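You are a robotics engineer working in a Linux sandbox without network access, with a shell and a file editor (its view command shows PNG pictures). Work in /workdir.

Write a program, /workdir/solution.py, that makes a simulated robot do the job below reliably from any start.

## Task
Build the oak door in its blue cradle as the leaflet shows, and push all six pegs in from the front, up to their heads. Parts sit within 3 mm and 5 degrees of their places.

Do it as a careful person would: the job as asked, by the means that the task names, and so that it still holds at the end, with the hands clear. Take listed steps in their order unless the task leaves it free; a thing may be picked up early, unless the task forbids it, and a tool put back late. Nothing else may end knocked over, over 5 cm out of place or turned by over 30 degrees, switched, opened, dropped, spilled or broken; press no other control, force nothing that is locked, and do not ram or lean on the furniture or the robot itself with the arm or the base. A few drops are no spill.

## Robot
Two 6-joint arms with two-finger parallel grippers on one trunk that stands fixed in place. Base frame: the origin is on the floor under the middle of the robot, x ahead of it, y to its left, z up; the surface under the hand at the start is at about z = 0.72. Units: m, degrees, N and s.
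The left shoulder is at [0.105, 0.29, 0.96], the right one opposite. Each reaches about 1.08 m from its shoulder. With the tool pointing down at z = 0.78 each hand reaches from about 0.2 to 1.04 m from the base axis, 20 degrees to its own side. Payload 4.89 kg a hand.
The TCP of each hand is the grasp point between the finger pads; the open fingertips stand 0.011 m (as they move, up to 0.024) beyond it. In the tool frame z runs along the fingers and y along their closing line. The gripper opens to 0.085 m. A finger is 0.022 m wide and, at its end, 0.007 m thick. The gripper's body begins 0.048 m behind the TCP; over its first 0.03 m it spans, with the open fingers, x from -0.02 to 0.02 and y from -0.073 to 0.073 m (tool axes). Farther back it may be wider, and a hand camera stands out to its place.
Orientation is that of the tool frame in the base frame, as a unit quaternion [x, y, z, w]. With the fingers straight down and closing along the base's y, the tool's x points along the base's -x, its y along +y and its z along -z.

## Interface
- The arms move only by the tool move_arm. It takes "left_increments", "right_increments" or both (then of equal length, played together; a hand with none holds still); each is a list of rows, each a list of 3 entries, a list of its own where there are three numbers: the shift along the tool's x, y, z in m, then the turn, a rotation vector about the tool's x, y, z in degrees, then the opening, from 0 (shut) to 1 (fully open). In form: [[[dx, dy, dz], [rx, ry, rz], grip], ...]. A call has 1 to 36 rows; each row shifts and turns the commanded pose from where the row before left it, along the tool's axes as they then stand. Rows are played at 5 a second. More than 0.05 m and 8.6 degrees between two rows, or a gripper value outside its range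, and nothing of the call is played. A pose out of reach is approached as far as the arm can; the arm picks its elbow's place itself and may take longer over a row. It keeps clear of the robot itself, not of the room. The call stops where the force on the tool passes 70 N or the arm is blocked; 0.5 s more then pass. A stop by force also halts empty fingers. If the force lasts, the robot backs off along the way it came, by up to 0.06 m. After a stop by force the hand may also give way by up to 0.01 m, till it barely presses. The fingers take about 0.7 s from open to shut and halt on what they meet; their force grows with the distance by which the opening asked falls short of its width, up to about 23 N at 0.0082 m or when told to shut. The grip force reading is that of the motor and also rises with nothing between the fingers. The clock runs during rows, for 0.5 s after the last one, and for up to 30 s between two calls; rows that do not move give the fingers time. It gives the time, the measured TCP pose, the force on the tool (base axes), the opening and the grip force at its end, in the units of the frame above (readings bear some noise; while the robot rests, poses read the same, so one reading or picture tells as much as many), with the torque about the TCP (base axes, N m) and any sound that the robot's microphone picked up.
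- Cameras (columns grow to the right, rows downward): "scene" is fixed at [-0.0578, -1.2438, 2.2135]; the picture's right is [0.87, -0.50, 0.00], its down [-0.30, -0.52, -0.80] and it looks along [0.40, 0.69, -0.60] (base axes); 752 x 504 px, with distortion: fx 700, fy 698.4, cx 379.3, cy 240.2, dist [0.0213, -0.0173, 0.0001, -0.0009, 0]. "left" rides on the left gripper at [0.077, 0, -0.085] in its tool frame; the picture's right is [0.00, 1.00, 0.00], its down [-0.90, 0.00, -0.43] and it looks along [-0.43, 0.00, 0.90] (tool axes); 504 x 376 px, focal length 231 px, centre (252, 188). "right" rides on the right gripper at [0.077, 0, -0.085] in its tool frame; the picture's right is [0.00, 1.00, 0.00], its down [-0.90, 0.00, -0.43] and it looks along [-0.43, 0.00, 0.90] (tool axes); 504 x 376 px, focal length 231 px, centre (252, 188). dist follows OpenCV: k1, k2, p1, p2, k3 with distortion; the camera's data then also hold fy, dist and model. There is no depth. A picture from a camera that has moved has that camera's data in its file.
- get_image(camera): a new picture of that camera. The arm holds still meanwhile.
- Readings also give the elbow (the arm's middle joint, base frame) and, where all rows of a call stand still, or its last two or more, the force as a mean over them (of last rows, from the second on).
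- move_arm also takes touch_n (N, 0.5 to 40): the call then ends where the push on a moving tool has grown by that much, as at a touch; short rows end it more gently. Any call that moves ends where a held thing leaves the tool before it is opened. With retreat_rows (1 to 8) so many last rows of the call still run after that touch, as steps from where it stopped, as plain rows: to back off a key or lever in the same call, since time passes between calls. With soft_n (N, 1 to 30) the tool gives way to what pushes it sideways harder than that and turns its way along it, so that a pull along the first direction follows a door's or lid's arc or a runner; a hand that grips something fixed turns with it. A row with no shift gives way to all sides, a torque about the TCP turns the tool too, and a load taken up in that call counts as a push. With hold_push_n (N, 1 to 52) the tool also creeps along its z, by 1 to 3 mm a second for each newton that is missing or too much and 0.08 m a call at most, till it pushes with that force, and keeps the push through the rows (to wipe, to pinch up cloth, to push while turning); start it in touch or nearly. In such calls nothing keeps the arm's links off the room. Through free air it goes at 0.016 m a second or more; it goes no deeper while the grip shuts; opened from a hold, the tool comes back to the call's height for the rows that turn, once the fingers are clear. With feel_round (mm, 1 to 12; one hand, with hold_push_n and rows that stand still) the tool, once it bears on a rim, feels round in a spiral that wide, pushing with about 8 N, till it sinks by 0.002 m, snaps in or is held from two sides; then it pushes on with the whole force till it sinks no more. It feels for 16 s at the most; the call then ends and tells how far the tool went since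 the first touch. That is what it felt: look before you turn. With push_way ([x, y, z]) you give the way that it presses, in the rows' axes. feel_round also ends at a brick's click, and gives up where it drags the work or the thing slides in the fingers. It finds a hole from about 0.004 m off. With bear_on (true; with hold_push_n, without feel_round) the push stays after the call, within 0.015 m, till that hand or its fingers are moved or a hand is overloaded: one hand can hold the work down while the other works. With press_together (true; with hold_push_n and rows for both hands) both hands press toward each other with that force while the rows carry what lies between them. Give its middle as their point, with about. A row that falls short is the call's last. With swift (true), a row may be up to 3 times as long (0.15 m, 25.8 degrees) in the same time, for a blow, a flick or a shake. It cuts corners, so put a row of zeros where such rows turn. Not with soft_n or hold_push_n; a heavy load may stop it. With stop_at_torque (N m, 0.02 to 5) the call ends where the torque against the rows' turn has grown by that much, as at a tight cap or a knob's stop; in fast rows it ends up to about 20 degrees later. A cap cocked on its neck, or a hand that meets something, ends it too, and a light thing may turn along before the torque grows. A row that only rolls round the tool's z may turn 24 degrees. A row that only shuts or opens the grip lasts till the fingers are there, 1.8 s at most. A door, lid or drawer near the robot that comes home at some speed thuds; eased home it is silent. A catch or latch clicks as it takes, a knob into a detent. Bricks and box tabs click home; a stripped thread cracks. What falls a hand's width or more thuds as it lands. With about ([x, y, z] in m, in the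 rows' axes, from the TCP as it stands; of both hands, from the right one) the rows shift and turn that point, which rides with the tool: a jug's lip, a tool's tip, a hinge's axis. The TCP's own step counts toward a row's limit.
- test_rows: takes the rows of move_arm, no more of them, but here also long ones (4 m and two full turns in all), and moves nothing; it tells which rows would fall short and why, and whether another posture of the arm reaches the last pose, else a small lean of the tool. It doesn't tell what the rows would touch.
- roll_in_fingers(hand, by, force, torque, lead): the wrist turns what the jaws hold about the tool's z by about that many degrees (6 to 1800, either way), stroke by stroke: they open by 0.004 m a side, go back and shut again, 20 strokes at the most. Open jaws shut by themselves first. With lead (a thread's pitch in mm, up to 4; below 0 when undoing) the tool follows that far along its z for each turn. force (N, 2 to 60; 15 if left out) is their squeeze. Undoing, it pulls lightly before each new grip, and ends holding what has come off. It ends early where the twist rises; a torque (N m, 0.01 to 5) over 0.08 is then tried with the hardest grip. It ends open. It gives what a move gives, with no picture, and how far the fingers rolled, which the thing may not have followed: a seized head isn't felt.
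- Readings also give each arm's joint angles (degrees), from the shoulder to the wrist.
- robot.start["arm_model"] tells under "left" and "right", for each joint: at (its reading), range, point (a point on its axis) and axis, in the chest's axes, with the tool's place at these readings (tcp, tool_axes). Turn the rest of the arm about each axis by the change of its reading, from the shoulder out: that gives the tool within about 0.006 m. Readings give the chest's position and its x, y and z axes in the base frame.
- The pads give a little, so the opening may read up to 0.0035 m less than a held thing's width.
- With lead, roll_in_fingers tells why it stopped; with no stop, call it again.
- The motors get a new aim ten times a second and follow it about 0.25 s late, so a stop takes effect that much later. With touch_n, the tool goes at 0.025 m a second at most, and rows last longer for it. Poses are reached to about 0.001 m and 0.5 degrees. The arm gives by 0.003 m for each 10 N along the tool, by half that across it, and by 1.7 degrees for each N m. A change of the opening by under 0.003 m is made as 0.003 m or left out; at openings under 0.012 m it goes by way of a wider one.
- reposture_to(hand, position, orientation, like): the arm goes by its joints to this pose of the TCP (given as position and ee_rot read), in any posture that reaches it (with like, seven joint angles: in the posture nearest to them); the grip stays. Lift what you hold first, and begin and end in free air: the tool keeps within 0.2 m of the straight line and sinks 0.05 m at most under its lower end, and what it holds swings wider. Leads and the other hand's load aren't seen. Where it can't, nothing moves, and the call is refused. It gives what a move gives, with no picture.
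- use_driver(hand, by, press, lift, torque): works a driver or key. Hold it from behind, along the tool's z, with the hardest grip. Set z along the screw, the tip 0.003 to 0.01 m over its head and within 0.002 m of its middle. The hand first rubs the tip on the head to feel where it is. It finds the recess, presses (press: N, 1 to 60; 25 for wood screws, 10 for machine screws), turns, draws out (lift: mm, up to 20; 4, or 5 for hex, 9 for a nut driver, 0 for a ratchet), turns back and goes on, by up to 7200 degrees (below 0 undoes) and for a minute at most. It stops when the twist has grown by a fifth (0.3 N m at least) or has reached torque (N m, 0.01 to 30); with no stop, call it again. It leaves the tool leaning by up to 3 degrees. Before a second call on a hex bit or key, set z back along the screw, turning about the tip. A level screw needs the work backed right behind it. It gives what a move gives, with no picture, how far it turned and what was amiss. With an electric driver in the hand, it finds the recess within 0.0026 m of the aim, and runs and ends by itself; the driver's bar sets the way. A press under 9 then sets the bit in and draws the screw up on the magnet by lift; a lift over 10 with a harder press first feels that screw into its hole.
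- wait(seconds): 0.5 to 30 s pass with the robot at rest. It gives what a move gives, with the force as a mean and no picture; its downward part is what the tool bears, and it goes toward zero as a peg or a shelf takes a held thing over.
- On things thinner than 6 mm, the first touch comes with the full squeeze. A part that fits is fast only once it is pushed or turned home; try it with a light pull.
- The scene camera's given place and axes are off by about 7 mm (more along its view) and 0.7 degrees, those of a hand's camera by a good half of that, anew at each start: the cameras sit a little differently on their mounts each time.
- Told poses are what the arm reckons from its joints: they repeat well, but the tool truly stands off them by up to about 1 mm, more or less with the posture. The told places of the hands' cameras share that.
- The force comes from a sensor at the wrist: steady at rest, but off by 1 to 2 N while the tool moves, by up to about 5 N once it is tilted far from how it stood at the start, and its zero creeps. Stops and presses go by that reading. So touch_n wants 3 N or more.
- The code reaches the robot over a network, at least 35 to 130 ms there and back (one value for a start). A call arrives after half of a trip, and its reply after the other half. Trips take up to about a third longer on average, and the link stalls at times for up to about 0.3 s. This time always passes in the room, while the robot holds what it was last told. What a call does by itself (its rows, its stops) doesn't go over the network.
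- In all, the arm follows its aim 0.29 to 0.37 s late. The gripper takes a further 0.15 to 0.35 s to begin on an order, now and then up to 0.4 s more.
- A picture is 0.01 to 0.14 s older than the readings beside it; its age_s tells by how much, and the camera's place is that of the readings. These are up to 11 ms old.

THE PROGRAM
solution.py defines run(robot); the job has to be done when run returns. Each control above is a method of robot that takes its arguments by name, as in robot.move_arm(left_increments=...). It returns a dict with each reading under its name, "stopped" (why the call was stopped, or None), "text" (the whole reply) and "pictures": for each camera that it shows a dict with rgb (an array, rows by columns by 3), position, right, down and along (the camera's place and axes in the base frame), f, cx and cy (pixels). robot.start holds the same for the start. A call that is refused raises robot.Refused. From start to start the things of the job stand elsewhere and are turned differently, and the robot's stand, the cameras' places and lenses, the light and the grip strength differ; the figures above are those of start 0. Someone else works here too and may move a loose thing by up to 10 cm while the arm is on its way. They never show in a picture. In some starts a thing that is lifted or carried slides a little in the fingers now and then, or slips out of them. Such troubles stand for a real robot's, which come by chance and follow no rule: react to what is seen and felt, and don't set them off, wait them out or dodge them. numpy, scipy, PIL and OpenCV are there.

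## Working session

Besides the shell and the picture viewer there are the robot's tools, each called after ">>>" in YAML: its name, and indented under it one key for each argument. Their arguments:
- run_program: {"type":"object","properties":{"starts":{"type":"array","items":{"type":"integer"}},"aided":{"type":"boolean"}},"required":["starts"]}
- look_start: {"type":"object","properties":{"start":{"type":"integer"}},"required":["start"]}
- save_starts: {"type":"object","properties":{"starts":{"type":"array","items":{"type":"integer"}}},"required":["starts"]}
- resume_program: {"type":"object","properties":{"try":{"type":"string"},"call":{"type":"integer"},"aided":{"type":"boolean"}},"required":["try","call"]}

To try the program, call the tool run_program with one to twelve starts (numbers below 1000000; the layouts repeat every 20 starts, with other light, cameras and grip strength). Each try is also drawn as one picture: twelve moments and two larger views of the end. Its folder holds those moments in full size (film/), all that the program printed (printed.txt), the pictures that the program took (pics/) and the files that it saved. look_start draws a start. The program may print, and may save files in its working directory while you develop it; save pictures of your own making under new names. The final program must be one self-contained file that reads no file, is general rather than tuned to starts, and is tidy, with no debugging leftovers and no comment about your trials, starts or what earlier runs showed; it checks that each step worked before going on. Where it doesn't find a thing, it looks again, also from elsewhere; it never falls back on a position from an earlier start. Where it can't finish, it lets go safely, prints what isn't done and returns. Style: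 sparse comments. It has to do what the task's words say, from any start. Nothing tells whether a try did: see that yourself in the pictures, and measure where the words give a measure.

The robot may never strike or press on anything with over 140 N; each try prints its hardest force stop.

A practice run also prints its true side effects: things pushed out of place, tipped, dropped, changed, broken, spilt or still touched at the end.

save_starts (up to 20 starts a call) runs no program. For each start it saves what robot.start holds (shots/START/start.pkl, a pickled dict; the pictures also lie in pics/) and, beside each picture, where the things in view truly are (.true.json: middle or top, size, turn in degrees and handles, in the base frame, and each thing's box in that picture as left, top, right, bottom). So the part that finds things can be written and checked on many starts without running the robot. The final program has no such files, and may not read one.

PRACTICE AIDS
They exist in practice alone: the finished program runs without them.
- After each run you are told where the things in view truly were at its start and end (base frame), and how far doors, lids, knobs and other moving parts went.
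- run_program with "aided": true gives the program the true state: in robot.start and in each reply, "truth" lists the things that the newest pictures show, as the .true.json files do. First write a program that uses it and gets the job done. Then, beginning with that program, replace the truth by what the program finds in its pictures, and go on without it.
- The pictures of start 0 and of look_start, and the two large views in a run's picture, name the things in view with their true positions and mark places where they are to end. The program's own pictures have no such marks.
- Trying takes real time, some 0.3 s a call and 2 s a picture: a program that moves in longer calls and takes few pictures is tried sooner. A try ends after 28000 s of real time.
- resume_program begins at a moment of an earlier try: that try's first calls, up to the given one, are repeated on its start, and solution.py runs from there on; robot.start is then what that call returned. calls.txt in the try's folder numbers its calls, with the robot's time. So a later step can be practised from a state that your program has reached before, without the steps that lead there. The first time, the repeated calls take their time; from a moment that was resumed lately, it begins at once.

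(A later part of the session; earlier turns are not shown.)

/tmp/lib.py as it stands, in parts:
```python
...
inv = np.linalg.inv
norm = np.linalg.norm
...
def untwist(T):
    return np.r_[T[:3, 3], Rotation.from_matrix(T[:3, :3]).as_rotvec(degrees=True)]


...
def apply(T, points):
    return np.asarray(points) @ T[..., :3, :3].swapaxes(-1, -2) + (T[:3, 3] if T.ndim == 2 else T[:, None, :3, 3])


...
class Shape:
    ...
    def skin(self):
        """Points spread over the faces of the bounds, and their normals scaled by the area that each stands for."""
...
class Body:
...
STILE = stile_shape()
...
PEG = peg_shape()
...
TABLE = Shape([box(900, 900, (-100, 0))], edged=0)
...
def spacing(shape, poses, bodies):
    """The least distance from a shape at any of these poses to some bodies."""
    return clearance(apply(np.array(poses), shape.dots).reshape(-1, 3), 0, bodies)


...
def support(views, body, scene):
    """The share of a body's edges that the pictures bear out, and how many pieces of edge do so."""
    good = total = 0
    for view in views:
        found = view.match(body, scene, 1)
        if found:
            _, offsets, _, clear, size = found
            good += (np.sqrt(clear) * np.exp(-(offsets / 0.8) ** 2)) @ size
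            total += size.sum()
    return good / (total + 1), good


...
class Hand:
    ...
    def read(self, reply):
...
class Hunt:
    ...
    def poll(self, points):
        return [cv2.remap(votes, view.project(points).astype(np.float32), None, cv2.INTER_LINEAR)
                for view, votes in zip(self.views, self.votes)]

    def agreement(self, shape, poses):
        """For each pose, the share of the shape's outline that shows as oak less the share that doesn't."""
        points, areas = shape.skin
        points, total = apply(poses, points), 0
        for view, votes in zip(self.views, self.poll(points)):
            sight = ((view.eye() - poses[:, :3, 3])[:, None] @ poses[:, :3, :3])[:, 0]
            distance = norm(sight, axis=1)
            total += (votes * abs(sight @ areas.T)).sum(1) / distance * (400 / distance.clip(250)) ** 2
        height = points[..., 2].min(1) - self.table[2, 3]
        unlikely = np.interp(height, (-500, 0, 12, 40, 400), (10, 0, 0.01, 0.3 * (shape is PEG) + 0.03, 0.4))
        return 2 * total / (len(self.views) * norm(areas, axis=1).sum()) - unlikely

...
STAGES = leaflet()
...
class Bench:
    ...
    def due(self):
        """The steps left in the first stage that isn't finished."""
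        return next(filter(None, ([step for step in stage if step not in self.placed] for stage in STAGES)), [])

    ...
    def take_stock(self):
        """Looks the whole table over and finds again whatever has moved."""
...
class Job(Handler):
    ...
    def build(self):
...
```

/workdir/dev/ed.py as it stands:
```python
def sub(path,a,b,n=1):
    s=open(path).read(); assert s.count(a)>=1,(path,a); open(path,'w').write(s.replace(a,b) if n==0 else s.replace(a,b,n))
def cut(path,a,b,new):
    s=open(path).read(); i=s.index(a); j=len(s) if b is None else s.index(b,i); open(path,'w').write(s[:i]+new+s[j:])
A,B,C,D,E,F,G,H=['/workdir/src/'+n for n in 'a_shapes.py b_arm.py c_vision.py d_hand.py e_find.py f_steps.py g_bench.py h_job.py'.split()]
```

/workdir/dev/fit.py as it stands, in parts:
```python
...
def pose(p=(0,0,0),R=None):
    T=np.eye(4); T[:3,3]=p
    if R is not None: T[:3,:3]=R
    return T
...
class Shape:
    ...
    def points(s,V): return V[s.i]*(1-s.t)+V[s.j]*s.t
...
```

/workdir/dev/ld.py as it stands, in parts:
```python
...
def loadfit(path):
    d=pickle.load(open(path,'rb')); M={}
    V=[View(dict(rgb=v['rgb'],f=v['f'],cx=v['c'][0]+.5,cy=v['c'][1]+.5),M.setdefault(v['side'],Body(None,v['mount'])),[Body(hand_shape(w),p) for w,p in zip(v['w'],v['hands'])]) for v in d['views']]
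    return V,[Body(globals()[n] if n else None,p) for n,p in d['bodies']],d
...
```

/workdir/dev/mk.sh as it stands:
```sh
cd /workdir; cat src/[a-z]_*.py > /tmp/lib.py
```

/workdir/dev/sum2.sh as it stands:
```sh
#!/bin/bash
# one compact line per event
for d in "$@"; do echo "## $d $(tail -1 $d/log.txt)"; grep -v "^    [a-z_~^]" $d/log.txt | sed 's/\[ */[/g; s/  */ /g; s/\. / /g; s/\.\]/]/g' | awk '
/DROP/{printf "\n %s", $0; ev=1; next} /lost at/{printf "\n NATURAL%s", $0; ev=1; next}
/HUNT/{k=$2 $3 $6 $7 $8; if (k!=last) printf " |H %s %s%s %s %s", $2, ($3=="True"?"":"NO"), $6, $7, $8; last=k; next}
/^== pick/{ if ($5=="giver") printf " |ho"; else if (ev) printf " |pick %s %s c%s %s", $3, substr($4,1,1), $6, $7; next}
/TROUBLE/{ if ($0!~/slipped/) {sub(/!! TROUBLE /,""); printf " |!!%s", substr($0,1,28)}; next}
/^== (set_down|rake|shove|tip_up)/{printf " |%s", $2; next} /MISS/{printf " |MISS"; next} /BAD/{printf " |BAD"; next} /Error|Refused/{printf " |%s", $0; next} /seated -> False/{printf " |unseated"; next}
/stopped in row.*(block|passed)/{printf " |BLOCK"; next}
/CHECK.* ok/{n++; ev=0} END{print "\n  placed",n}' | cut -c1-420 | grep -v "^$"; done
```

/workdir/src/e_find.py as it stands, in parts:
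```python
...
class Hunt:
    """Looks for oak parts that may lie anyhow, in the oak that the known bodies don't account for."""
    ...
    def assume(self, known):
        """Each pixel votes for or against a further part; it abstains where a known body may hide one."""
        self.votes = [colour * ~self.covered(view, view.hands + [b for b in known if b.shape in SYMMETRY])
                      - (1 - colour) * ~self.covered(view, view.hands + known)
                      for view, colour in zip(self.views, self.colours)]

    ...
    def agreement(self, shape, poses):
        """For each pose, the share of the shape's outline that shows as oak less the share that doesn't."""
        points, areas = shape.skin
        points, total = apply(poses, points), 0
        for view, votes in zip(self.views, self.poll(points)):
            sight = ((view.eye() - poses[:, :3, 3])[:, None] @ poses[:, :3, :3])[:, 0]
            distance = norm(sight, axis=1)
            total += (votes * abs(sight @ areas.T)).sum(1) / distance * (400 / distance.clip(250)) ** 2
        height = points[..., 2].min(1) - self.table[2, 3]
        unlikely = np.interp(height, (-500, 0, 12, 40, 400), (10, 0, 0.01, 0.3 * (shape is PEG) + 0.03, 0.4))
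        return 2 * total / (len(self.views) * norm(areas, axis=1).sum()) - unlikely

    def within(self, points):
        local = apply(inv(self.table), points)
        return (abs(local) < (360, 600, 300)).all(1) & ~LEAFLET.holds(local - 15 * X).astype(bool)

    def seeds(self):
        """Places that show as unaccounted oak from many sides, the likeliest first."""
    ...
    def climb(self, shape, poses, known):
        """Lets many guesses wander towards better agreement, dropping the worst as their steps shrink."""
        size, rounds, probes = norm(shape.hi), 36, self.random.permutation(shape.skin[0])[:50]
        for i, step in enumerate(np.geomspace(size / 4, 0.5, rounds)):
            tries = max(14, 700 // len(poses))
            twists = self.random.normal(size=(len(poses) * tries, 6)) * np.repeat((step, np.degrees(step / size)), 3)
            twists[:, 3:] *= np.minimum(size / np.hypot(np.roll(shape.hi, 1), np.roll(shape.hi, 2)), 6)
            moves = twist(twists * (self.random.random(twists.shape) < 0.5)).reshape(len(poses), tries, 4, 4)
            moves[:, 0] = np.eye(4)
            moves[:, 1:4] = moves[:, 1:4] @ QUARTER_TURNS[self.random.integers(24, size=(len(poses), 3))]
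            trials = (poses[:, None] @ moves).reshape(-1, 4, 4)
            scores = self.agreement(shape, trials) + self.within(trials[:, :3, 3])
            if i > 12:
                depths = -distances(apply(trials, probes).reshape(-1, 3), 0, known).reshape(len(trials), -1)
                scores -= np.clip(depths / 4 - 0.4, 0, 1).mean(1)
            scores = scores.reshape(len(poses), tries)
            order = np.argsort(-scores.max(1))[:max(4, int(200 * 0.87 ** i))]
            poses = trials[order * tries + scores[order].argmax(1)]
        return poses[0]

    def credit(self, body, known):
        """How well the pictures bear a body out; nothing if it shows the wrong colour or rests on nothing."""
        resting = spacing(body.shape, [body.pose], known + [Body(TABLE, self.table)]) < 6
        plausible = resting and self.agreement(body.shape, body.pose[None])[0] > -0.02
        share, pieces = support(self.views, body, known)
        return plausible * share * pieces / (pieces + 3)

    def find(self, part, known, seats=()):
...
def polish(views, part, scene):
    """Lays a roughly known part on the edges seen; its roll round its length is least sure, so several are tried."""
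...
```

```bash
cd /workdir && export OMP_NUM_THREADS=1 OPENBLAS_NUM_THREADS=1; (timeout 560 python3 dev/tb2.py 0 028,029,031,033 > /tmp/o0 2>&1 & timeout 560 python3 dev/tb2.py 1 028,029,031,033 > /tmp/o1 2>&1; wait); cat /tmp/o0 /tmp/o1 | sed 's/\[ */[/g; s/  */ /g; s/\. / /g; s/\.\]/]/g' | sort
```

```text
028_start44 2 peg True True true [-190 -2 6] 180 err [-0.5 0.2 -0.6] -> [-0.1 0 -0.5] up [0 0 1] sup 0.77 0.75 7s
028_start44 4 peg True True true [-195 176 6] 90 err [-1 -0.7 -0.6] -> [0.1 -0.9 -0.5] up [-0 1 -0] sup 0.80 0.70 6s
028_start83 2 end True True true [-90 -217 12] 90 err [-0.9 1 -0.3] -> [-0.6 0.3 -0.3] up [1 -0 0] sup 0.65 0.65 10s
028_start83 4 peg True True true [-190 160 20] 90 err [-0.5 0.5 0 ] -> [-0.1 -0.1 1 ] up [1 -0 0] sup 0.61 0.60 46s
028_start87 10 peg True True true [-81 -44 6] 90 err [-1.2 -1.1 -0.1] -> [-0.6 -0.7 0 ] up [-0 -1 -0] sup 0.75 0.71 6s
028_start87 12 peg True True true [-162 -190 6] 90 err [-0.9 -1.2 -0.1] -> [-0.4 -1 -0 ] up [-0 -1 -0] sup 0.75 0.71 7s
028_start87 2 stile True True true [-143 22 12] 90 err [-0.9 -1 -0.1] -> [-0.9 -0.9 -0 ] up [1 0 -0] sup 0.61 0.60 28s
028_start87 4 end True True true [-48 158 72] 43 err [-0.7 -1.3 -0.1] -> [-0.6 -1 0.1] up [0.68 0 -0.73] sup 0.74 0.74 8s
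028_start87 6 panel True True true [-54 -72 60] 37 err [-1.5 -1.2 0.5] -> [-1.1 -0.8 0.9] up [0.6 0 0.8] sup 0.58 0.58 17s
028_start87 8 peg True True true [-168 -7 6] 90 err [-0.6 -1.6 -0.1] -> [-0.3 -0.9 -0.1] up [-0 -1 -0] sup 0.78 0.73 6s
028_start88 2 end True True true [-87 131 11] 90 err [0.6 -0.5 0.4] -> [0.5 -0.4 0.4] up [1 0 0] sup 0.65 0.65 9s
028_start88 4 centre False False true [-556 89 300] 29 err [-334 -439 -3020] -> [-334 -439 -3020] up [0 0 1] sup 0.00 0.00 25s
029_start44 2 stile True True true [-141 -2 12] 90 err [-1.1 -0.4 -0.3] -> [-1.2 -0.4 -0.3] up [-1 -0 -0] sup 0.56 0.57 78s
029_start44 4 stile True True true [-115 61 23] 180 err [-0.7 -0.3 0.2] -> [-0.4 -0.3 0.3] up [0 -0 -1] sup 0.76 0.75 11s
029_start44 6 peg True True true [-161 160 6] 0 err [-0.6 -0.1 -0.4] -> [-0 -0.2 -0.3] up [-0 1 -0] sup 0.79 0.78 6s
029_start83 10 stile True True true [-97 6 12] 90 err [-1.3 -0.4 0.2] -> [-0.8 -0.4 -0.4] up [-1 -0 0] sup 0.82 0.81 15s
029_start83 12 peg False False true [-16 156 32] 90 err [8.8 1.5 46.3] -> [8.8 1.5 46.3] up [0 -0 1] sup 0.19 0.19 50s
029_start83 13 peg True True true [-16 156 32] 90 err [-1.7 -1.1 0.3] -> [-1.7 -1.2 0.3] up [1 0.09 -0.04] sup 0.49 0.48 40s
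029_start83 2 stile True True true [-81 5 23] 180 err [-0.3 -0.2 -0.2] -> [0.1 -0.4 0.2] up [0 -0 -1] sup 0.65 0.65 18s
029_start87 2 end True True true [-46 160 72] 42 err [-0.6 -1.3 -0.1] -> [-0.6 -1.2 -0.1] up [0.67 -0 -0.74] sup 0.72 0.73 7s
029_start87 4 end True True true [-73 160 56] 55 err [-0.1 -0.8 0.3] -> [-0.2 -0.8 0.3] up [0.82 -0 -0.57] sup 0.70 0.71 14s
029_start91 2 centre True True true [-107 124 11] 90 err [0.4 -0.4 0.7] -> [0.7 -0.6 0.6] up [-1 0 0] sup 0.71 0.71 9s
029_start91 4 peg True True true [-147 159 5] 0 err [0.9 -0.3 0.7] -> [0.8 -0.2 0.8] up [-0 0 -1] sup 0.81 0.81 6s
31_start120 2 centre True True true [-124 163 23] 90 err [0.6 0.4 0.1] -> [0.6 0.2 0.1] up [0 -1 -0] sup 0.68 0.68 10s
31_start120 4 stile True True true [-222 100 12] 90 err [1.8 -0.1 -0.3] -> [0.7 0.3 -0.2] up [1 -0 -0] sup 0.61 0.62 19s
31_start120 6 peg True True true [-170 -387 6] 90 err [0.7 -0.8 -0.3] -> [0.8 -0.3 -0.3] up [-0 1 -0] sup 0.72 0.72 5s
31_start121 12 peg True True true [-173 160 6] 0 err [-0.2 1 -0.4] -> [0.1 0.7 -0.3] up [-0 -0 -1] sup 0.74 0.73 6s
31_start121 14 peg True True true [-194 -177 6] 90 err [0 0.4 -0.4] -> [0.5 0.6 -0.3] up [-0 -0 -1] sup 0.74 0.72 7s
31_start121 16 peg True True true [-173 -276 6] 90 err [-0.6 0.2 -0.3] -> [-0.1 0.1 -0.3] up [-0 1 -0] sup 0.67 0.66 6s
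31_start121 18 peg True True true [-172 -3 6] 0 err [-0.3 0.3 -0.4] -> [0 -0.1 -0.3] up [-0 1 -0] sup 0.71 0.70 7s
31_start121 2 stile True True true [-104 33 23] 0 err [0 0.1 0.1] -> [0.1 0.2 0.1] up [-0 0 1] sup 0.63 0.63 24s
31_start121 4 stile True True true [-97 12 23] 0 err [-0 0.5 0.1] -> [0.2 0.4 0.1] up [-0 -0 1] sup 0.66 0.67 11s
31_start121 6 end True True true [-227 189 12] 90 err [-0.8 -0.2 -0.4] -> [-0.7 -0.3 -0.3] up [1 -0 -0] sup 0.58 0.57 55s
31_start122 2 end True True true [-73 36 11] 90 err [0.2 -0.1 0.6] -> [0.2 -0.1 0.6] up [1 0 0] sup 0.73 0.73 10s
31_start123 10 peg True True true [-163 -243 4] 90 err [0.9 -0.8 1.2] -> [-0.3 -0 1.2] up [0 -1 0] sup 0.58 0.58 46s
31_start123 14 peg True True true [-159 -219 4] 90 err [0.7 -0.2 1.4] -> [0.3 -0.2 1.2] up [0 -0 -1] sup 0.69 0.67 7s
31_start123 16 peg True True true [-283 -245 4] 90 err [0.8 -0 1.2] -> [0.6 -0.2 1.2] up [-0 1 -0] sup 0.70 0.72 5s
31_start123 2 stile True True true [-91 -24 21] 0 err [-0.3 -0.8 1.7] -> [-0.4 -0.8 1.7] up [0 0 1] sup 0.76 0.76 16s
31_start123 4 peg True True true [-171 -291 4] 90 err [0.9 -0.4 1.2] -> [0.4 -0.5 1.2] up [0 1 -0] sup 0.58 0.56 49s
31_start123 8 peg True True true [-168 -266 4] 90 err [1.1 -0.8 -0.4] -> [0.4 -0.2 1 ] up [0.02 0.99 0.11] sup 0.53 0.58 51s
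31_start124 2 panel True True true [-132 79 7] 90 err [1.8 0.6 0.1] -> [1.1 0.8 0.3] up [-1 0 -0] sup 0.55 0.54 20s
31_start124 2 stile True True true [-215 8 22] 180 err [0 0.8 0.8] -> [0.2 0.8 0.8] up [-0 0 -1] sup 0.69 0.69 13s
31_start124 5 panel True True true [-88 -88 45] 126 err [1.9 0.6 -0.4] -> [1.7 0.7 -0.2] up [0.81 -0 -0.59] sup 0.62 0.62 11s
31_start124 7 peg True True true [-95 169 5] 90 err [-0.1 0.7 0.3] -> [-0.2 -0.3 0.3] up [0 0 1] sup 0.79 0.75 7s
31_start125 12 peg True True true [-174 -163 5] 180 err [0.6 -0.5 0.3] -> [0.3 -0.5 0.3] up [0 0 1] sup 0.81 0.81 7s
31_start125 4 peg True True true [-128 164 5] 0 err [1.1 -0 0.3] -> [0.7 0 0.3] up [0 -1 -0] sup 0.82 0.81 7s
31_start125 8 peg True True true [-110 -157 5] 0 err [0.2 -0.1 0.3] -> [0.2 0 0.3] up [0 0 -1] sup 0.81 0.81 7s
31_start126 12 peg True True true [-229 -145 5] 90 err [0.7 0.5 0.7] -> [0.9 0.2 0.8] up [-0 1 0] sup 0.77 0.76 7s
31_start126 4 panel True True true [-121 -351 48] 51 err [0.9 0.2 -0.1] -> [0.7 0.2 0.3] up [-0.77 -0 -0.63] sup 0.51 0.52 18s
31_start126 8 peg True True true [-168 -149 5] 0 err [0.9 0.2 0.7] -> [0.7 0.2 0.8] up [-0 1 -0] sup 0.76 0.76 7s
```

```bash
cd /workdir && export OMP_NUM_THREADS=1 OPENBLAS_NUM_THREADS=1; (timeout 560 python3 dev/tb2.py 0 033 > /tmp/o0 2>&1 & timeout 560 python3 dev/tb2.py 1 033 > /tmp/o1 2>&1; wait); cat /tmp/o0 /tmp/o1 | sed 's/\[ */[/g; s/  */ /g; s/\. / /g; s/\.\]/]/g' | sort; for k in 142 143 145; do ls runs/033_start$k/state*.pkl | head -12 | xargs -n1 basename | tr '\n' ' '; echo; grep -n "DROP\|lost at" runs/033_start$k/log.txt | head; done
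```

```text
33_start124 2 panel True True true [-134 84 7] 90 err [2.3 1.2 0.1] -> [2.8 1 0.3] up [1 0 0] sup 0.56 0.53 21s
33_start124 2 stile True True true [-218 8 22] 180 err [0.3 0.4 0.7] -> [0.4 0.3 0.8] up [-0 0 -1] sup 0.68 0.68 13s
33_start124 5 stile True True true [-218 -146 22] 180 err [0.8 1.8 0.8] -> [0.6 0.7 0.9] up [-0 -0 -1] sup 0.72 0.71 12s
33_start124 7 peg True True true [-103 -158 5] 0 err [0.7 0.5 0.3] -> [0.3 0.6 0.3] up [0 -1 0] sup 0.80 0.79 7s
33_start124 9 peg True True true [-163 -203 5] 90 err [0.5 -0.1 0.3] -> [0.4 -0 0.3] up [0 -0 -1] sup 0.78 0.79 7s
33_start140 10 peg True True true [-176 148 5] 0 err [0.2 1.1 0.3] -> [0.1 0.9 0.4] up [-0 1 -0] sup 0.80 0.80 7s
33_start140 12 peg True True true [-198 232 5] 0 err [0.1 0.6 0.4] -> [0.6 0.8 0.3] up [-0 0 1] sup 0.72 0.71 7s
33_start140 16 peg True True true [-154 -169 5] 90 err [0.1 0.1 0.3] -> [-0.1 0 0.4] up [0 -1 -0] sup 0.77 0.78 7s
33_start140 2 end True True true [-52 -155 95] 0 err [0 0.4 0.3] -> [-0.2 0.5 0.4] up [-0 -0 1] sup 0.65 0.65 9s
33_start140 4 panel True True true [-141 27 29] 70 err [-0.2 0.6 -0 ] -> [-0.6 0.6 0.4] up [-0.94 0.02 0.35] sup 0.49 0.49 73s
33_start140 6 stile True True true [-211 -34 22] 180 err [0.1 1.1 0.2] -> [-0.3 0.7 0.8] up [-0 0 -1] sup 0.61 0.61 30s
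33_start140 8 stile True True true [-175 -25 22] 180 err [-0.8 -0.2 0.8] -> [-0.9 -0.2 0.8] up [0 -0 -1] sup 0.62 0.61 19s
33_start141 11 peg True True true [-289 -134 5] 0 err [0.5 -0.8 0.9] -> [0.2 -0.6 1 ] up [-0 -1 -0] sup 0.75 0.75 7s
33_start141 2 panel True True true [-126 -324 52] 71 err [0.2 -0.7 1 ] -> [0.2 -0.7 1 ] up [-0.95 0 0.31] sup 0.58 0.58 21s
33_start141 2 peg False True true [-149 -349 33] 4 err [98.2 8.5 -7.3] -> [98.2 8.5 -7.3] up [0.19 0.31 -0.93] sup 0.57 0.57 43s
33_start141 5 peg True True true [-103 187 5] 180 err [0.4 -0.3 0.9] -> [0.4 -0.3 0.9] up [-0 1 -0] sup 0.76 0.77 8s
33_start141 7 peg True True true [-64 -184 5] 90 err [1 -1.1 0.9] -> [0.9 -0.9 1 ] up [-0 0 -1] sup 0.76 0.76 7s
33_start141 9 peg True True true [-230 -311 5] 90 err [0.6 -0.5 0.9] -> [0.6 -0.6 0.9] up [0 0 1] sup 0.80 0.80 7s
33_start142 2 stile True True true [-111 8 23] 0 err [-0.3 0.1 0.4] -> [-0.1 0.3 0.4] up [-0 -0 1] sup 0.71 0.71 13s
33_start142 31 stile True False true [-0 -0 73] 0 err [100.3 -84.8 81.6] -> [100.3 -84.8 81.6] up [0.31 -0.54 -0.79] sup 0.12 0.12 29s
33_start142 4 panel True True true [-60 -237 44] 57 err [0.7 0.7 1.3] -> [0.5 0.9 1.2] up [-0.83 -0.03 0.55] sup 0.55 0.55 19s
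33_start142 6 stile False False true [-0 -0 73] 0 err [-840 -300 -2792] -> [-840 -300 -2792] up [0 0 1] sup 0.00 0.00 26s
33_start142 7 stile True True true [-0 -0 73] 0 err [114 -76.8 70.8] -> [110.6 -80.9 74 ] up [0.34 -0.53 -0.78] sup 0.50 0.28 42s
33_start143 2 stile False True true [-183 32 23] 180 err [183.5 -31.5 72.5] -> [183.5 -31.5 72.5] up [-1 0 -0] sup 0.77 0.77 13s
33_start143 3 stile True True true [1 -0 96] 90 err [0.2 0.2 -1 ] -> [-0.6 0.7 0.1] up [-1 0 -0] sup 0.70 0.75 10s
33_start143 9 stile True True true [-6 1 93] 120 err [-1.2 0.9 -0.3] -> [-0.6 0.9 -0 ] up [-0.86 0 -0.51] sup 0.53 0.54 61s
33_start144 11 peg True True true [-176 1 5] 90 err [-0.1 -0 0.7] -> [0 -0.2 0.7] up [0 1 0] sup 0.83 0.84 7s
33_start144 13 peg True True true [-143 14 5] 90 err [-0.5 0.2 0.7] -> [-0.4 0.1 0.7] up [0 1 0] sup 0.82 0.83 6s
33_start144 2 end True True true [-73 197 55] 58 err [-0.2 -0.2 0.4] -> [-0.3 -0.3 0.2] up [0.82 0.22 -0.53] sup 0.75 0.75 9s
33_start144 4 end True True true [-155 171 27] 101 err [0.1 -0.2 -0.3] -> [-0 -0.5 -0.3] up [0.97 -0.16 -0.19] sup 0.74 0.74 9s
33_start144 4 end True True true [-86 179 18] 86 err [-68.9 -8.2 8.7] -> [-69 -8.5 8.7] up [0.97 -0.16 -0.19] sup 0.74 0.74 9s
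33_start144 7 panel True True true [-124 -320 51] 73 err [-0.5 0.4 1.3] -> [-0.4 0.4 1 ] up [-0.96 0.02 -0.29] sup 0.57 0.58 18s
33_start144 9 stile True True true [-188 2 11] 90 err [0.1 -0.1 0.7] -> [0.1 -0 0.7] up [1 -0 -0] sup 0.76 0.76 11s
33_start145 2 stile True True true [8 1 93] 58 err [0.2 -0 1.2] -> [-0.6 0.3 -0.2] up [0.84 -0 0.54] sup 0.67 0.77 9s
33_start146 2 panel True True true [-167 -136 7] 90 err [0.8 0.7 0.1] -> [2.1 0.3 0.3] up [-1 0 -0] sup 0.52 0.50 17s
33_start146 4 peg True True true [-150 63 5] 90 err [-0.2 0.7 0.2] -> [-0.2 0 0.3] up [-0 1 0] sup 0.77 0.75 7s
33_start153 11 peg True True true [-174 176 5] 0 err [0.8 -0.1 0.5] -> [0.1 0.2 0.6] up [-0 1 -0] sup 0.79 0.67 6s
33_start153 13 peg True True true [-250 187 5] 0 err [-0.1 -0.1 0.6] -> [-0.4 -0.1 0.5] up [-0 -1 0] sup 0.70 0.70 6s
33_start153 15 peg True True true [-195 -278 5] 90 err [0 0.2 0.6] -> [0.3 -0.7 0.5] up [-0 -1 0] sup 0.74 0.68 6s
33_start153 2 stile True True true [-161 -31 11] 90 err [-0.8 0.2 0.6] -> [-0.7 0 0.5] up [1 -0 -0] sup 0.65 0.66 14s
33_start153 2 stile True True true [-236 2 22] 180 err [74.2 -32.8 -10.4] -> [74.3 -33 -10.5] up [1 -0 -0] sup 0.65 0.66 14s
33_start153 5 end True True true [-84 200 19] 84 err [0.2 -0.1 -0.6] -> [0.1 -0.2 -0.3] up [0.99 0.06 0.11] sup 0.70 0.71 10s
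33_start153 7 centre True True true [-109 140 41] 73 err [0.6 -0.1 0.3] -> [0.3 0.2 0.5] up [0.04 0.96 -0.29] sup 0.78 0.78 8s
33_start153 9 peg True True true [-172 136 5] 0 err [-0.2 0 0.5] -> [-1 0.7 0.6] up [0 -1 -0] sup 0.81 0.78 7s
33_start155 4 peg True True true [-206 -349 5] 90 err [-0.3 0.3 0.3] -> [-0.1 0.3 0.3] up [-0 -1 0] sup 0.78 0.79 7s
state018.pkl state030.pkl state036.pkl state059.pkl state069.pkl state079.pkl state094.pkl state102.pkl state116.pkl state124.pkl state139.pkl state149.pkl 
25:  DROP lower stile from [-113.    9.  120.]
180:  DROP left panel from [ -88. -240.  168.]
313:  DROP upper stile from [ -0.  -0. 302.]
state018.pkl state030.pkl state038.pkl state061.pkl state083.pkl state093.pkl state1001.pkl state1011.pkl state1017.pkl state1026.pkl state1031.pkl state1044.pkl 
26:  DROP lower stile from [-28.  -0. 134.]
state018.pkl state030.pkl state037.pkl state060.pkl state070.pkl state077.pkl state083.pkl state096.pkl state101.pkl state112.pkl state118.pkl state129.pkl 
26:  DROP lower stile from [-30.   1. 133.]
220:   #226 lost at [-544. -358.  244.] None of 11 
364:   #368 lost at [-547. -322.  210.] None of 6 
```

```bash
cd /workdir && cp -r src /tmp/src_v12; sed -n 26,32p runs/033_start143/log.txt | cut -c1-200; sed -n 313,322p runs/033_start142/log.txt | cut -c1-200; sed -n 26,32p runs/033_start145/log.txt | cut -c1-200; ls runs/033_start142/state2[6-9]*.pkl runs/033_start142/state3[0-3]*.pkl;  ls runs/033_start143/state0[3-4]*.pkl runs/033_start145/state0[3-4]*.pkl
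```

```text
  DROP lower stile from [-28.  -0. 134.]
   #33 t90 l n4 at [ -4.    0.7 149.2] err [ 0.4  0.2 -0.3] 0.2° F [-0.4 -0.2  0.2] w29.6  
   #34 t92 l n5 at [ -4.    0.7 149.3] err [ 0.4  0.2 -0.2] 0.2° F [-0.2 -0.4  0.5] w29.6  
   #35 t94 l n4 at [ -2.9   0.9 155.5] err [1.5 0.4 6. ] 0.4° F [ 1.9 -0.4  6.3] w0.0  
!! TROUBLE the part slipped out of the fingers
== recover real 121s
== take_stock real 121s
  DROP upper stile from [ -0.  -0. 302.]
   #303 t720 l n3 at [ -0.2   0.2 318.4] err [-0.  -0.1 -0.9] 0.3° F [-0.4  0.   0.1] w30.4  
   #304 t722 l n5 at [ -0.2   0.2 318.4] err [-0.  -0.1 -0.9] 0.3° F [-0.4 -0.2 -0.1] w30.4  
   #305 t724 l n4 at [ -0.2   0.2 318.4] err [-0.  -0.1 -0.9] 0.3° F [-0.2 -0.3 -0.2] w0.0  
!! TROUBLE the part slipped out of the fingers
== recover real 572s
== take_stock real 572s
   #306 t728 l n16 at [-460.3  139.5  389.4] err [-0.4 -1.  -1. ] 0.2° F [-0.6 -0.1  0.2] w0.0  
   #307 t731 l n13 at [-184.5  374.3  331.2] err [ 0.2 -0.3 -0.9] 0.1° F [ 0.5  0.3 -1.7] w0.0  
   #309 t733 l n7 at [-189.8  201.3  324.4] err [ 0.1 -0.7  0.8] 0.3° F [ 0.3  0.1 -1.9] w0.0  
  DROP lower stile from [-30.   1. 133.]
   #33 t93 l n5 at [ -0.    1.2 148.5] err [-0.   0.3 -0.8] 0.2° F [-0.2  0.2 -0.1] w29.6  
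   #34 t94 l n5 at [ -0.1   1.3 148.6] err [-0.1  0.4 -0.7] 0.1° F [0.  0.3 0. ] w29.6  
   #35 t96 l n4 at [ -0.1   1.3 148.6] err [-0.1  0.4 -0.7] 0.1° F [-0.1  0.3 -0.2] w0.0  
!! TROUBLE the part slipped out of the fingers
== recover real 118s
== take_stock real 118s
runs/033_start142/state272.pkl
runs/033_start142/state289.pkl
runs/033_start142/state300.pkl
runs/033_start142/state306.pkl
runs/033_start142/state329.pkl
runs/033_start143/state030.pkl
runs/033_start143/state038.pkl
runs/033_start145/state030.pkl
runs/033_start145/state037.pkl
```

```bash
cd /workdir && cat > /tmp/x_stock.py <<'EOF'
def experiment(job):
    n=len(job.placed); due=job.due
    job.take_stock()
    job.due=lambda: due() if len(job.placed)<=n else []
    job.build()
EOF
python3 dev/res.py 033_start143 38 /tmp/x_stock.py
```

```text
(no output)
```

>>> resume_program:
  try: "033_start143"
  call: 38
  aided: true

```text
start 143: the program ran to its end; ended at 322 s after 87 calls; force stops 0; side effects: none; picture: runs/034_start143/film.png
truly, at the start (base frame, m): grooved door stile middle [0.799, 0.225, 0.742], turned -98.0 degrees; grooved door stile middle [0.707, 0.282, 0.742], turned -89.0 degrees; end door rail middle [0.71, 0.54, 0.823], turned -90.0 degrees; centre door rail middle [0.91, 0.54, 0.823], turned -90.0 degrees; end door rail middle [0.81, 0.54, 0.823], turned -90.0 degrees; raised door panel middle [0.84, -0.07, 0.798], turned -90.0 degrees; raised door panel middle [0.92, -0.07, 0.798], turned -90.0 degrees; square headed peg middle [0.741, 0.015, 0.753], turned -90.0 degrees; square headed peg middle [0.741, -0.023, 0.753], turned -90.0 degrees; square headed peg middle [0.741, -0.061, 0.753], turned -90.0 degrees; square headed peg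 middle [0.741, -0.099, 0.753], turned -90.0 degrees; square headed peg middle [0.741, -0.137, 0.753], turned -90.0 degrees; square headed peg middle [0.741, -0.175, 0.753], turned -90.0 degrees
truly, at the end (base frame, m): grooved door stile middle [0.89, 0.25, 0.792], turned -90.0 degrees; grooved door stile middle [0.707, 0.282, 0.742], turned -89.0 degrees; end door rail middle [0.71, 0.54, 0.823], turned -90.0 degrees; centre door rail middle [0.91, 0.54, 0.823], turned -90.0 degrees; end door rail middle [0.81, 0.54, 0.823], turned -90.0 degrees; raised door panel middle [0.84, -0.07, 0.798], turned -90.0 degrees; raised door panel middle [0.92, -0.07, 0.798], turned -90.0 degrees; square headed peg middle [0.741, 0.015, 0.753], turned -90.0 degrees; square headed peg middle [0.741, -0.023, 0.753], turned -90.0 degrees; square headed peg middle [0.741, -0.061, 0.753], turned -90.0 degrees; square headed peg middle [0.741, -0.099, 0.753], turned -90.0 degrees; square headed peg middle [0.741, -0.137, 0.753], turned -90.0 degrees; square headed peg middle [0.741, -0.175, 0.753], turned -90.0 degrees; door leaflet middle [1.064, 0.075, 0.853], turned -96.0 degrees
```

```bash
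cd /workdir && bash dev/sum2.sh runs/034_start143; python3 dev/res.py 033_start145 37 /tmp/x_stock.py
```

```text
## runs/034_start143 done real 166s call 125
 |H stile [2 -0 94] |ho |ho
  placed 1
```

>>> resume_program:
  try: "033_start145"
  call: 37
  aided: true

```text
start 145: the program ran to its end; ended at 283 s after 74 calls; force stops 0; side effects: none; picture: runs/035_start145/film.png
truly, at the start (base frame, m): grooved door stile middle [0.617, 0.467, 0.742], turned -91.0 degrees; grooved door stile middle [0.525, 0.415, 0.742], turned -75.0 degrees; end door rail middle [0.56, 0.69, 0.823], turned -90.0 degrees; centre door rail middle [0.76, 0.69, 0.823], turned -90.0 degrees; end door rail middle [0.66, 0.69, 0.823], turned -90.0 degrees; raised door panel middle [0.69, 0.08, 0.798], turned -90.0 degrees; raised door panel middle [0.77, 0.08, 0.798], turned -90.0 degrees; square headed peg middle [0.591, 0.165, 0.753], turned -90.0 degrees; square headed peg middle [0.591, 0.127, 0.753], turned -90.0 degrees; square headed peg middle [0.591, 0.089, 0.753], turned -90.0 degrees; square headed peg middle [0.591, 0.051, 0.753], turned -90.0 degrees; square headed peg middle [0.591, 0.013, 0.753], turned -90.0 degrees; square headed peg middle [0.591, -0.025, 0.753], turned -90.0 degrees
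truly, at the end (base frame, m): grooved door stile middle [0.74, 0.4, 0.792], turned -90.0 degrees; grooved door stile middle [0.525, 0.415, 0.742], turned -75.0 degrees; end door rail middle [0.56, 0.69, 0.823], turned -90.0 degrees; centre door rail middle [0.76, 0.69, 0.823], turned -90.0 degrees; end door rail middle [0.66, 0.69, 0.823], turned -90.0 degrees; raised door panel middle [0.69, 0.08, 0.798], turned -90.0 degrees; raised door panel middle [0.77, 0.08, 0.798], turned -90.0 degrees; square headed peg middle [0.591, 0.165, 0.753], turned -90.0 degrees; door leaflet middle [0.958, 0.169, 0.853], turned -93.0 degrees
```

```bash
cd /workdir && bash dev/sum2.sh runs/035_start145; python3 dev/res.py 033_start142 306 /tmp/x_stock.py
```

```text
## runs/035_start145 done real 157s call 111
 |H stile [9 4 94] |ho
  placed 1
```

>>> resume_program:
  try: "033_start142"
  call: 306
  aided: true

```text
start 142: the program ran to its end; ended at 1264 s after 198 calls; force stops 0; side effects: none; picture: runs/036_start142/film.png
truly, at the start (base frame, m): grooved door stile middle [0.716, 0.345, 0.742], turned -97.0 degrees; grooved door stile middle [0.625, 0.341, 0.742], turned -100.0 degrees; end door rail middle [0.66, 0.59, 0.823], turned -90.0 degrees; centre door rail middle [0.86, 0.59, 0.823], turned -90.0 degrees; end door rail middle [0.76, 0.59, 0.823], turned -90.0 degrees; raised door panel middle [0.79, -0.02, 0.798], turned -90.0 degrees; raised door panel middle [0.87, -0.02, 0.798], turned -90.0 degrees; square headed peg middle [0.691, 0.065, 0.753], turned -90.0 degrees; square headed peg middle [0.691, 0.027, 0.753], turned -90.0 degrees; square headed peg middle [0.691, -0.011, 0.753], turned -90.0 degrees; square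 headed peg middle [0.691, -0.049, 0.753], turned -90.0 degrees; square headed peg middle [0.691, -0.087, 0.753], turned -90.0 degrees; square headed peg middle [0.691, -0.125, 0.753], turned -90.0 degrees
truly, at the end (base frame, m): grooved door stile middle [0.84, 0.3, 0.792], turned -90.0 degrees; grooved door stile middle [0.84, 0.3, 0.967], turned 90.0 degrees; end door rail middle [0.839, 0.457, 0.88], turned -90.0 degrees; centre door rail middle [0.839, 0.3, 0.88], turned -90.0 degrees; end door rail middle [0.839, 0.142, 0.88], turned 90.0 degrees; raised door panel middle [0.84, 0.222, 0.879], turned 90.0 degrees; raised door panel middle [0.84, 0.379, 0.879], turned -90.0 degrees; square headed peg middle [0.691, 0.065, 0.753], turned -90.0 degrees; square headed peg middle [0.691, -0.125, 0.753], turned -90.0 degrees; door leaflet middle [1.019, 0.076, 0.853], turned -90.0 degrees
```

```bash
cd /workdir && bash dev/sum2.sh runs/036_start142; grep -v "^   #" runs/036_start142/log.txt | cut -c1-220 | head -40; cat runs/036_start142/printed.txt
```

```text
## runs/036_start142 done real 784s call 504
 |H stile NO[-841 -298 -2719] |!!no hand can take a part for  |!!no hand can take a part for  |!!no hand can take a part for  |H stile [-0 -0 248]
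  placed 1
== take_stock real 288s
  HUNT stile False tour 1 [ -841.  -298. -2719.] up [0. 0. 1.] sup 0.00 agree -10.00
  HUNT stile False tour 2 [ -841.  -298. -2719.] up [0. 0. 1.] sup 0.00 agree -10.00
!! TROUBLE no hand can take a part for the upper stile
== recover real 421s
== take_stock real 421s
  HUNT stile False tour 3 [ -841.  -298. -2719.] up [0. 0. 1.] sup 0.00 agree -10.00
  HUNT stile False tour 4 [ -841.  -298. -2719.] up [0. 0. 1.] sup 0.00 agree -10.00
!! TROUBLE no hand can take a part for the upper stile
== recover real 536s
== take_stock real 536s
  HUNT stile False tour 5 [ -841.  -298. -2719.] up [0. 0. 1.] sup 0.00 agree -10.00
  HUNT stile False tour 6 [ -841.  -298. -2719.] up [0. 0. 1.] sup 0.00 agree -10.00
!! TROUBLE no hand can take a part for the upper stile
== recover real 683s
== take_stock real 683s
  HUNT stile True tour 7 [ -0.  -0. 248.] up [ 0.  0. -1.] sup 0.71 agree -0.01
== pick stile left  cost 1.2 w22 z [-0.   -0.41 -0.91] cam [-0.   -0.91  0.41] real 748s
  fit001 stile [ -0.9  -0.9 248.3 179.9  -0.2  -0.2] moved [-0.2  0.4  0.  -0.  -0.  -0.1] sup [[0.71, 36.15], [0.81, 91.68]]
== place upper stile left z [-0.    0.41 -0.91] cam [-0.    0.91  0.41]
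  slid [-2. -2. -0.] views 2
  fit002 stile [  -0.3   -2.   303.    -0.1 -179.8    0.2] moved [ 0.3  0.3 -0.8 -0.   0.  -0. ] sup [[0.64, 23.75], [0.76, 61.92]]
  INSERT upper stile ok goal [ -0.1  -0.  247.5] part [ -0.   -0.3 248.4]
== looks_seated real 780s
  slid [0. 0. 0.] views 2
  fit003 stile [  -0.2   -0.   248.6   -0.2 -179.9    0.1] moved [-0.2  0.3  0.2  0.  -0.  -0.1] sup [[0.7, 25.82], [0.7, 57.64]]
   looks_seated -> True
  fit004 stile [ -0.5   0.1 248.9   0.1 180.    0.1] moved [-0.6  0.2  0.4 -0.  -0.   0.1] sup [[0.77, 39.45], [0.69, 60.64]]
  CHECK upper stile ok [ 0.6  0.1 -1.4 -0.  -0.   0.1]
done real 784s call 504
```

View /workdir/runs/036_start142/film.png

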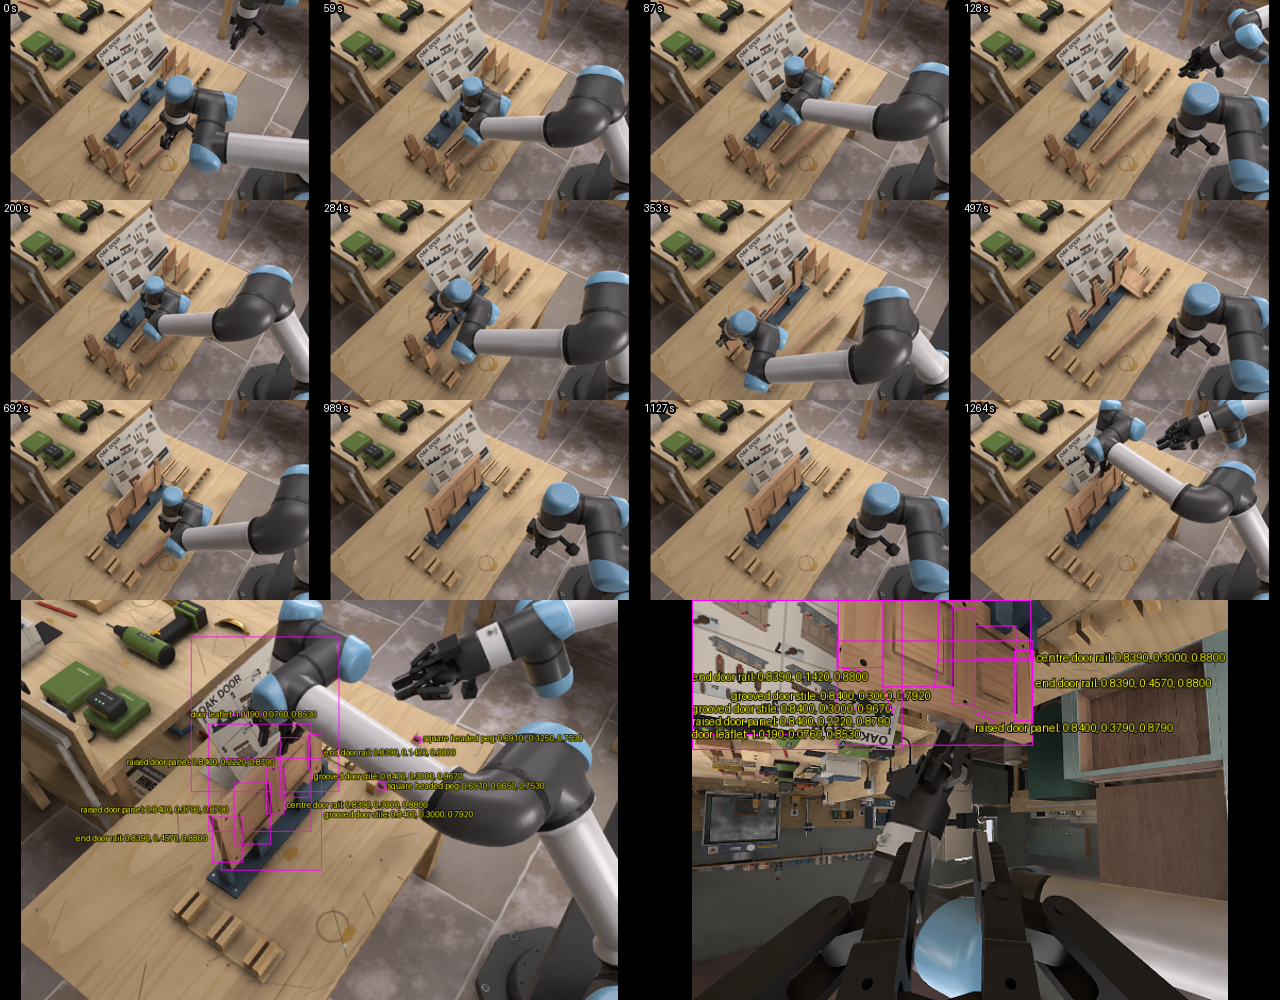

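```bash
cd /workdir && cat > /tmp/z5.py <<'EOF'
exec(open('/workdir/dev/ld.py').read())
for n in range(1,8):
    V,B,d=loadfit(f'/workdir/runs/036_start142/tour{n}.pkl'); C=B[0].pose
    part=next(b for b in B if b.pose[2,3]<0); K=[b for b in B if b is not part]
    h=Hunt(V,C); h.assume(K); T=Body(STILE,C@STAGES[3][0].pose); polish(V,T,K)
    print(n,len(V),untwist(inv(C)@T.pose).round(1),'ag %.2f'%h.agreement(STILE,T.pose[None])[0],np.round(support(V,T,K),2),'credit %.2f'%h.credit(T,K))
EOF
python3 /tmp/z5.py
```

```text
1 11 [  -0.8   -0.3  248.3 -179.9   -0.     0.1] ag -0.10 [  0.68 239.61] credit 0.00
2 11 [ -1.2   0.  248.7 180.   -0.3   0.2] ag -0.08 [  0.68 228.02] credit 0.00
3 11 [  -0.9   -0.1  248.4 -180.     0.2    0.2] ag -0.10 [  0.69 244.76] credit 0.00
4 11 [  -0.8    0.1  248.5 -180.     0.2    0.1] ag -0.08 [  0.67 222.2 ] credit 0.00
5 11 [  -0.7   -0.4  248.3 -180.     0.3    0.3] ag -0.08 [  0.71 254.4 ] credit 0.00
6 11 [ -1.2  -0.2 248.5 179.9  -0.3   0.2] ag -0.08 [  0.7  225.55] credit 0.00
7 9 [  -0.2   -0.1  247.9   -0.2 -179.8   -0.1] ag -0.01 [  0.71 215.84] credit 0.70
```

```bash
cd /workdir && cat > /tmp/e1.py <<'EOF'
exec(open('/workdir/dev/ed.py').read())
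sub(E,"""        height = points[..., 2].min(1) - self.table[2, 3]
        unlikely = np.interp(height, (-500, 0, 12, 40, 400), (10, 0, 0.01, 0.3 * (shape is PEG) + 0.03, 0.4))
        return 2 * total / (len(self.views) * norm(areas, axis=1).sum()) - unlikely
""","""        return 2 * total / (len(self.views) * norm(areas, axis=1).sum())

    def oddness(self, shape, poses):
        \"\"\"Fallen parts seldom stay high above the table, least of all pegs.\"\"\"
        height = apply(poses, shape.bounds_corners)[..., 2].min(1) - self.table[2, 3]
        return np.interp(height, (-500, 0, 12, 40, 400), (10, 0, 0.01, 0.3 * (shape is PEG) + 0.03, 0.4))
""".replace("shape.bounds_corners","shape.skin[0]"))
sub(E,"scores = self.agreement(shape, trials) + self.within(trials[:, :3, 3])","scores = self.agreement(shape, trials) - self.oddness(shape, trials) + self.within(trials[:, :3, 3])")
sub(E,"""        resting = spacing(body.shape, [body.pose], known + [Body(TABLE, self.table)]) < 6
        plausible = resting and self.agreement(body.shape, body.pose[None])[0] > -0.02
        share, pieces = support(self.views, body, known)
        return plausible * share * pieces / (pieces + 3)
""","""        shape, poses = body.shape, body.pose[None]
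        resting = spacing(shape, poses, known + [Body(TABLE, self.table)]) < 6
        oaken = self.agreement(shape, poses)[0] > self.oddness(shape, poses)[0] / (1 if shape is PEG else 4) - 0.02
        share, pieces = support(self.views, body, known)
        return (resting and oaken) * share * pieces / (pieces + 3)
""")
EOF
python3 /tmp/e1.py; sh dev/mk.sh; python3 /tmp/z5.py; export OMP_NUM_THREADS=1 OPENBLAS_NUM_THREADS=1; timeout 500 python3 dev/t7.py 0 1 2 3 4 5 6 13 2>&1 | tail -12 | cut -c1-250
```

```text
1 11 [  -0.8   -0.3  248.3 -179.9   -0.     0.1] ag 0.12 [  0.68 239.61] credit 0.67
2 11 [ -1.2   0.  248.7 180.   -0.3   0.2] ag 0.15 [  0.68 228.02] credit 0.67
3 11 [  -0.9   -0.1  248.4 -180.     0.2    0.2] ag 0.12 [  0.69 244.76] credit 0.69
4 11 [  -0.8    0.1  248.5 -180.     0.2    0.1] ag 0.14 [  0.67 222.2 ] credit 0.66
5 11 [  -0.7   -0.4  248.3 -180.     0.3    0.3] ag 0.14 [  0.71 254.4 ] credit 0.70
6 11 [ -1.2  -0.2 248.5 179.9  -0.3   0.2] ag 0.15 [  0.7  225.55] credit 0.70
7 9 [  -0.2   -0.1  247.9   -0.2 -179.8   -0.1] ag 0.21 [  0.71 215.84] credit 0.70
0 l0.0 | l0.0 | l2.2 | l0.0 | l2.1 | l6.6 | l1.1 | l2.4 | l2.4 | l2.4 | l2.4 | l2.6 | l2.7 | 21.6
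1 l0.0 | l0.0 | l2.9 | l0.0 | l4.7 | r4.4 | l1.0 | l2.9 | r2.8 | r2.4 | l3.3 | r2.8 | r2.4 | 19.9
2 l0.0 | l0.0 | l2.4 | l0.0 | l0.1 | l2.5 | l0.0 | l2.4 | l2.4 | l2.5 | l2.6 | l2.7 | l2.8 | 19.1
3 l0.0 | l0.0 | l3.6 | l0.0 | l3.7 | r0.6 >l4.3 | l1.8 | l2.4 | l2.5 | l2.6 | l2.8 | l2.9 | l3.0 | 23.4
4 r0.3 | l0.0 | r6.7 | l2.0 | r6.3 | r3.0 | r2.1 | r2.5 | r2.4 | r2.4 | r2.5 | r2.4 | r2.4 | 21.6
5 l0.0 | l0.0 | l1.1 | l0.0 | l0.0 | l0.0 | l0.0 | l2.6 | l2.4 | l2.4 | l2.4 | l2.4 | l2.5 | 23.0
6 l1.2 | l0.0 | l3.3 | l0.0 | l1.6 | l6.6 | l0.0 | l2.5 | l2.7 | r2.6 | l2.9 | l3.1 | r2.6 | 16.4
13 l2.1 | l0.0 | l4.4 | l0.0 | l7.2 | r0.5 >l6.8 | l2.1 | l2.7 | l2.8 | r2.4 | l3.1 | l3.2 | r2.4 | 18.7
```

```bash
cd /workdir && cat > /tmp/e1.py <<'EOF'
exec(open('/workdir/dev/ed.py').read())
sub(E,"height = apply(poses, shape.skin[0])[..., 2].min(1) - self.table[2, 3]","height = (poses[:, 2, :3] @ shape.skin[0].T).min(1) + poses[:, 2, 3] - self.table[2, 3]")
sub(E,"""        points, total = apply(poses, points), 0
        for view, votes in zip(self.views, self.poll(points)):""","""        total = 0
        for view, votes in zip(self.views, self.poll(apply(poses, points))):""")
EOF
python3 /tmp/e1.py; sh dev/mk.sh; python3 /tmp/z5.py | head -2; awk 'length>120{print FILENAME": "FNR": "length}' src/*.py; python3 -m pyflakes /tmp/lib.py 2>&1 | head; python3 - <<'EOF'
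import re,collections
s=open('/tmp/lib.py').read()
c=collections.Counter(re.findall(r'[A-Za-z_]\w*',s))
import ast
t=ast.parse(s)
names=set()
for n in ast.walk(t):
    if isinstance(n,(ast.FunctionDef,ast.ClassDef)): names.add(n.name)
    if isinstance(n,ast.Name) and isinstance(n.ctx,ast.Store): names.add(n.id)
    if isinstance(n,ast.Attribute) and isinstance(n.ctx,ast.Store): names.add(n.attr)
    if isinstance(n,ast.arg): names.add(n.arg)
print([n for n in names if c[n]<2])
# unused locals
for f in ast.walk(t):
    if isinstance(f,ast.FunctionDef):
        st={n.id for n in ast.walk(f) if isinstance(n,ast.Name) and isinstance(n.ctx,ast.Store)}|{a.arg for a in f.args.args}
        ld={n.id for n in ast.walk(f) if isinstance(n,ast.Name) and isinstance(n.ctx,ast.Load)}
        u=st-ld-{'_','self'}
        if u: print(f.name,u)
EOF
```

```text
1 11 [  -0.8   -0.3  248.3 -179.9   -0.     0.1] ag 0.12 [  0.68 239.61] credit 0.67
2 11 [ -1.2   0.  248.7 180.   -0.3   0.2] ag 0.15 [  0.68 228.02] credit 0.67
src/e_find.py: 245: 126
src/f_steps.py: 87: 122
src/g_bench.py: 76: 131
src/g_bench.py: 91: 126
src/h_job.py: 26: 124
src/h_job.py: 119: 124
src/h_job.py: 131: 122
src/h_job.py: 154: 122
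src/h_job.py: 338: 122
python3.13: No module named pyflakes
['run']
blue {'table'}
```

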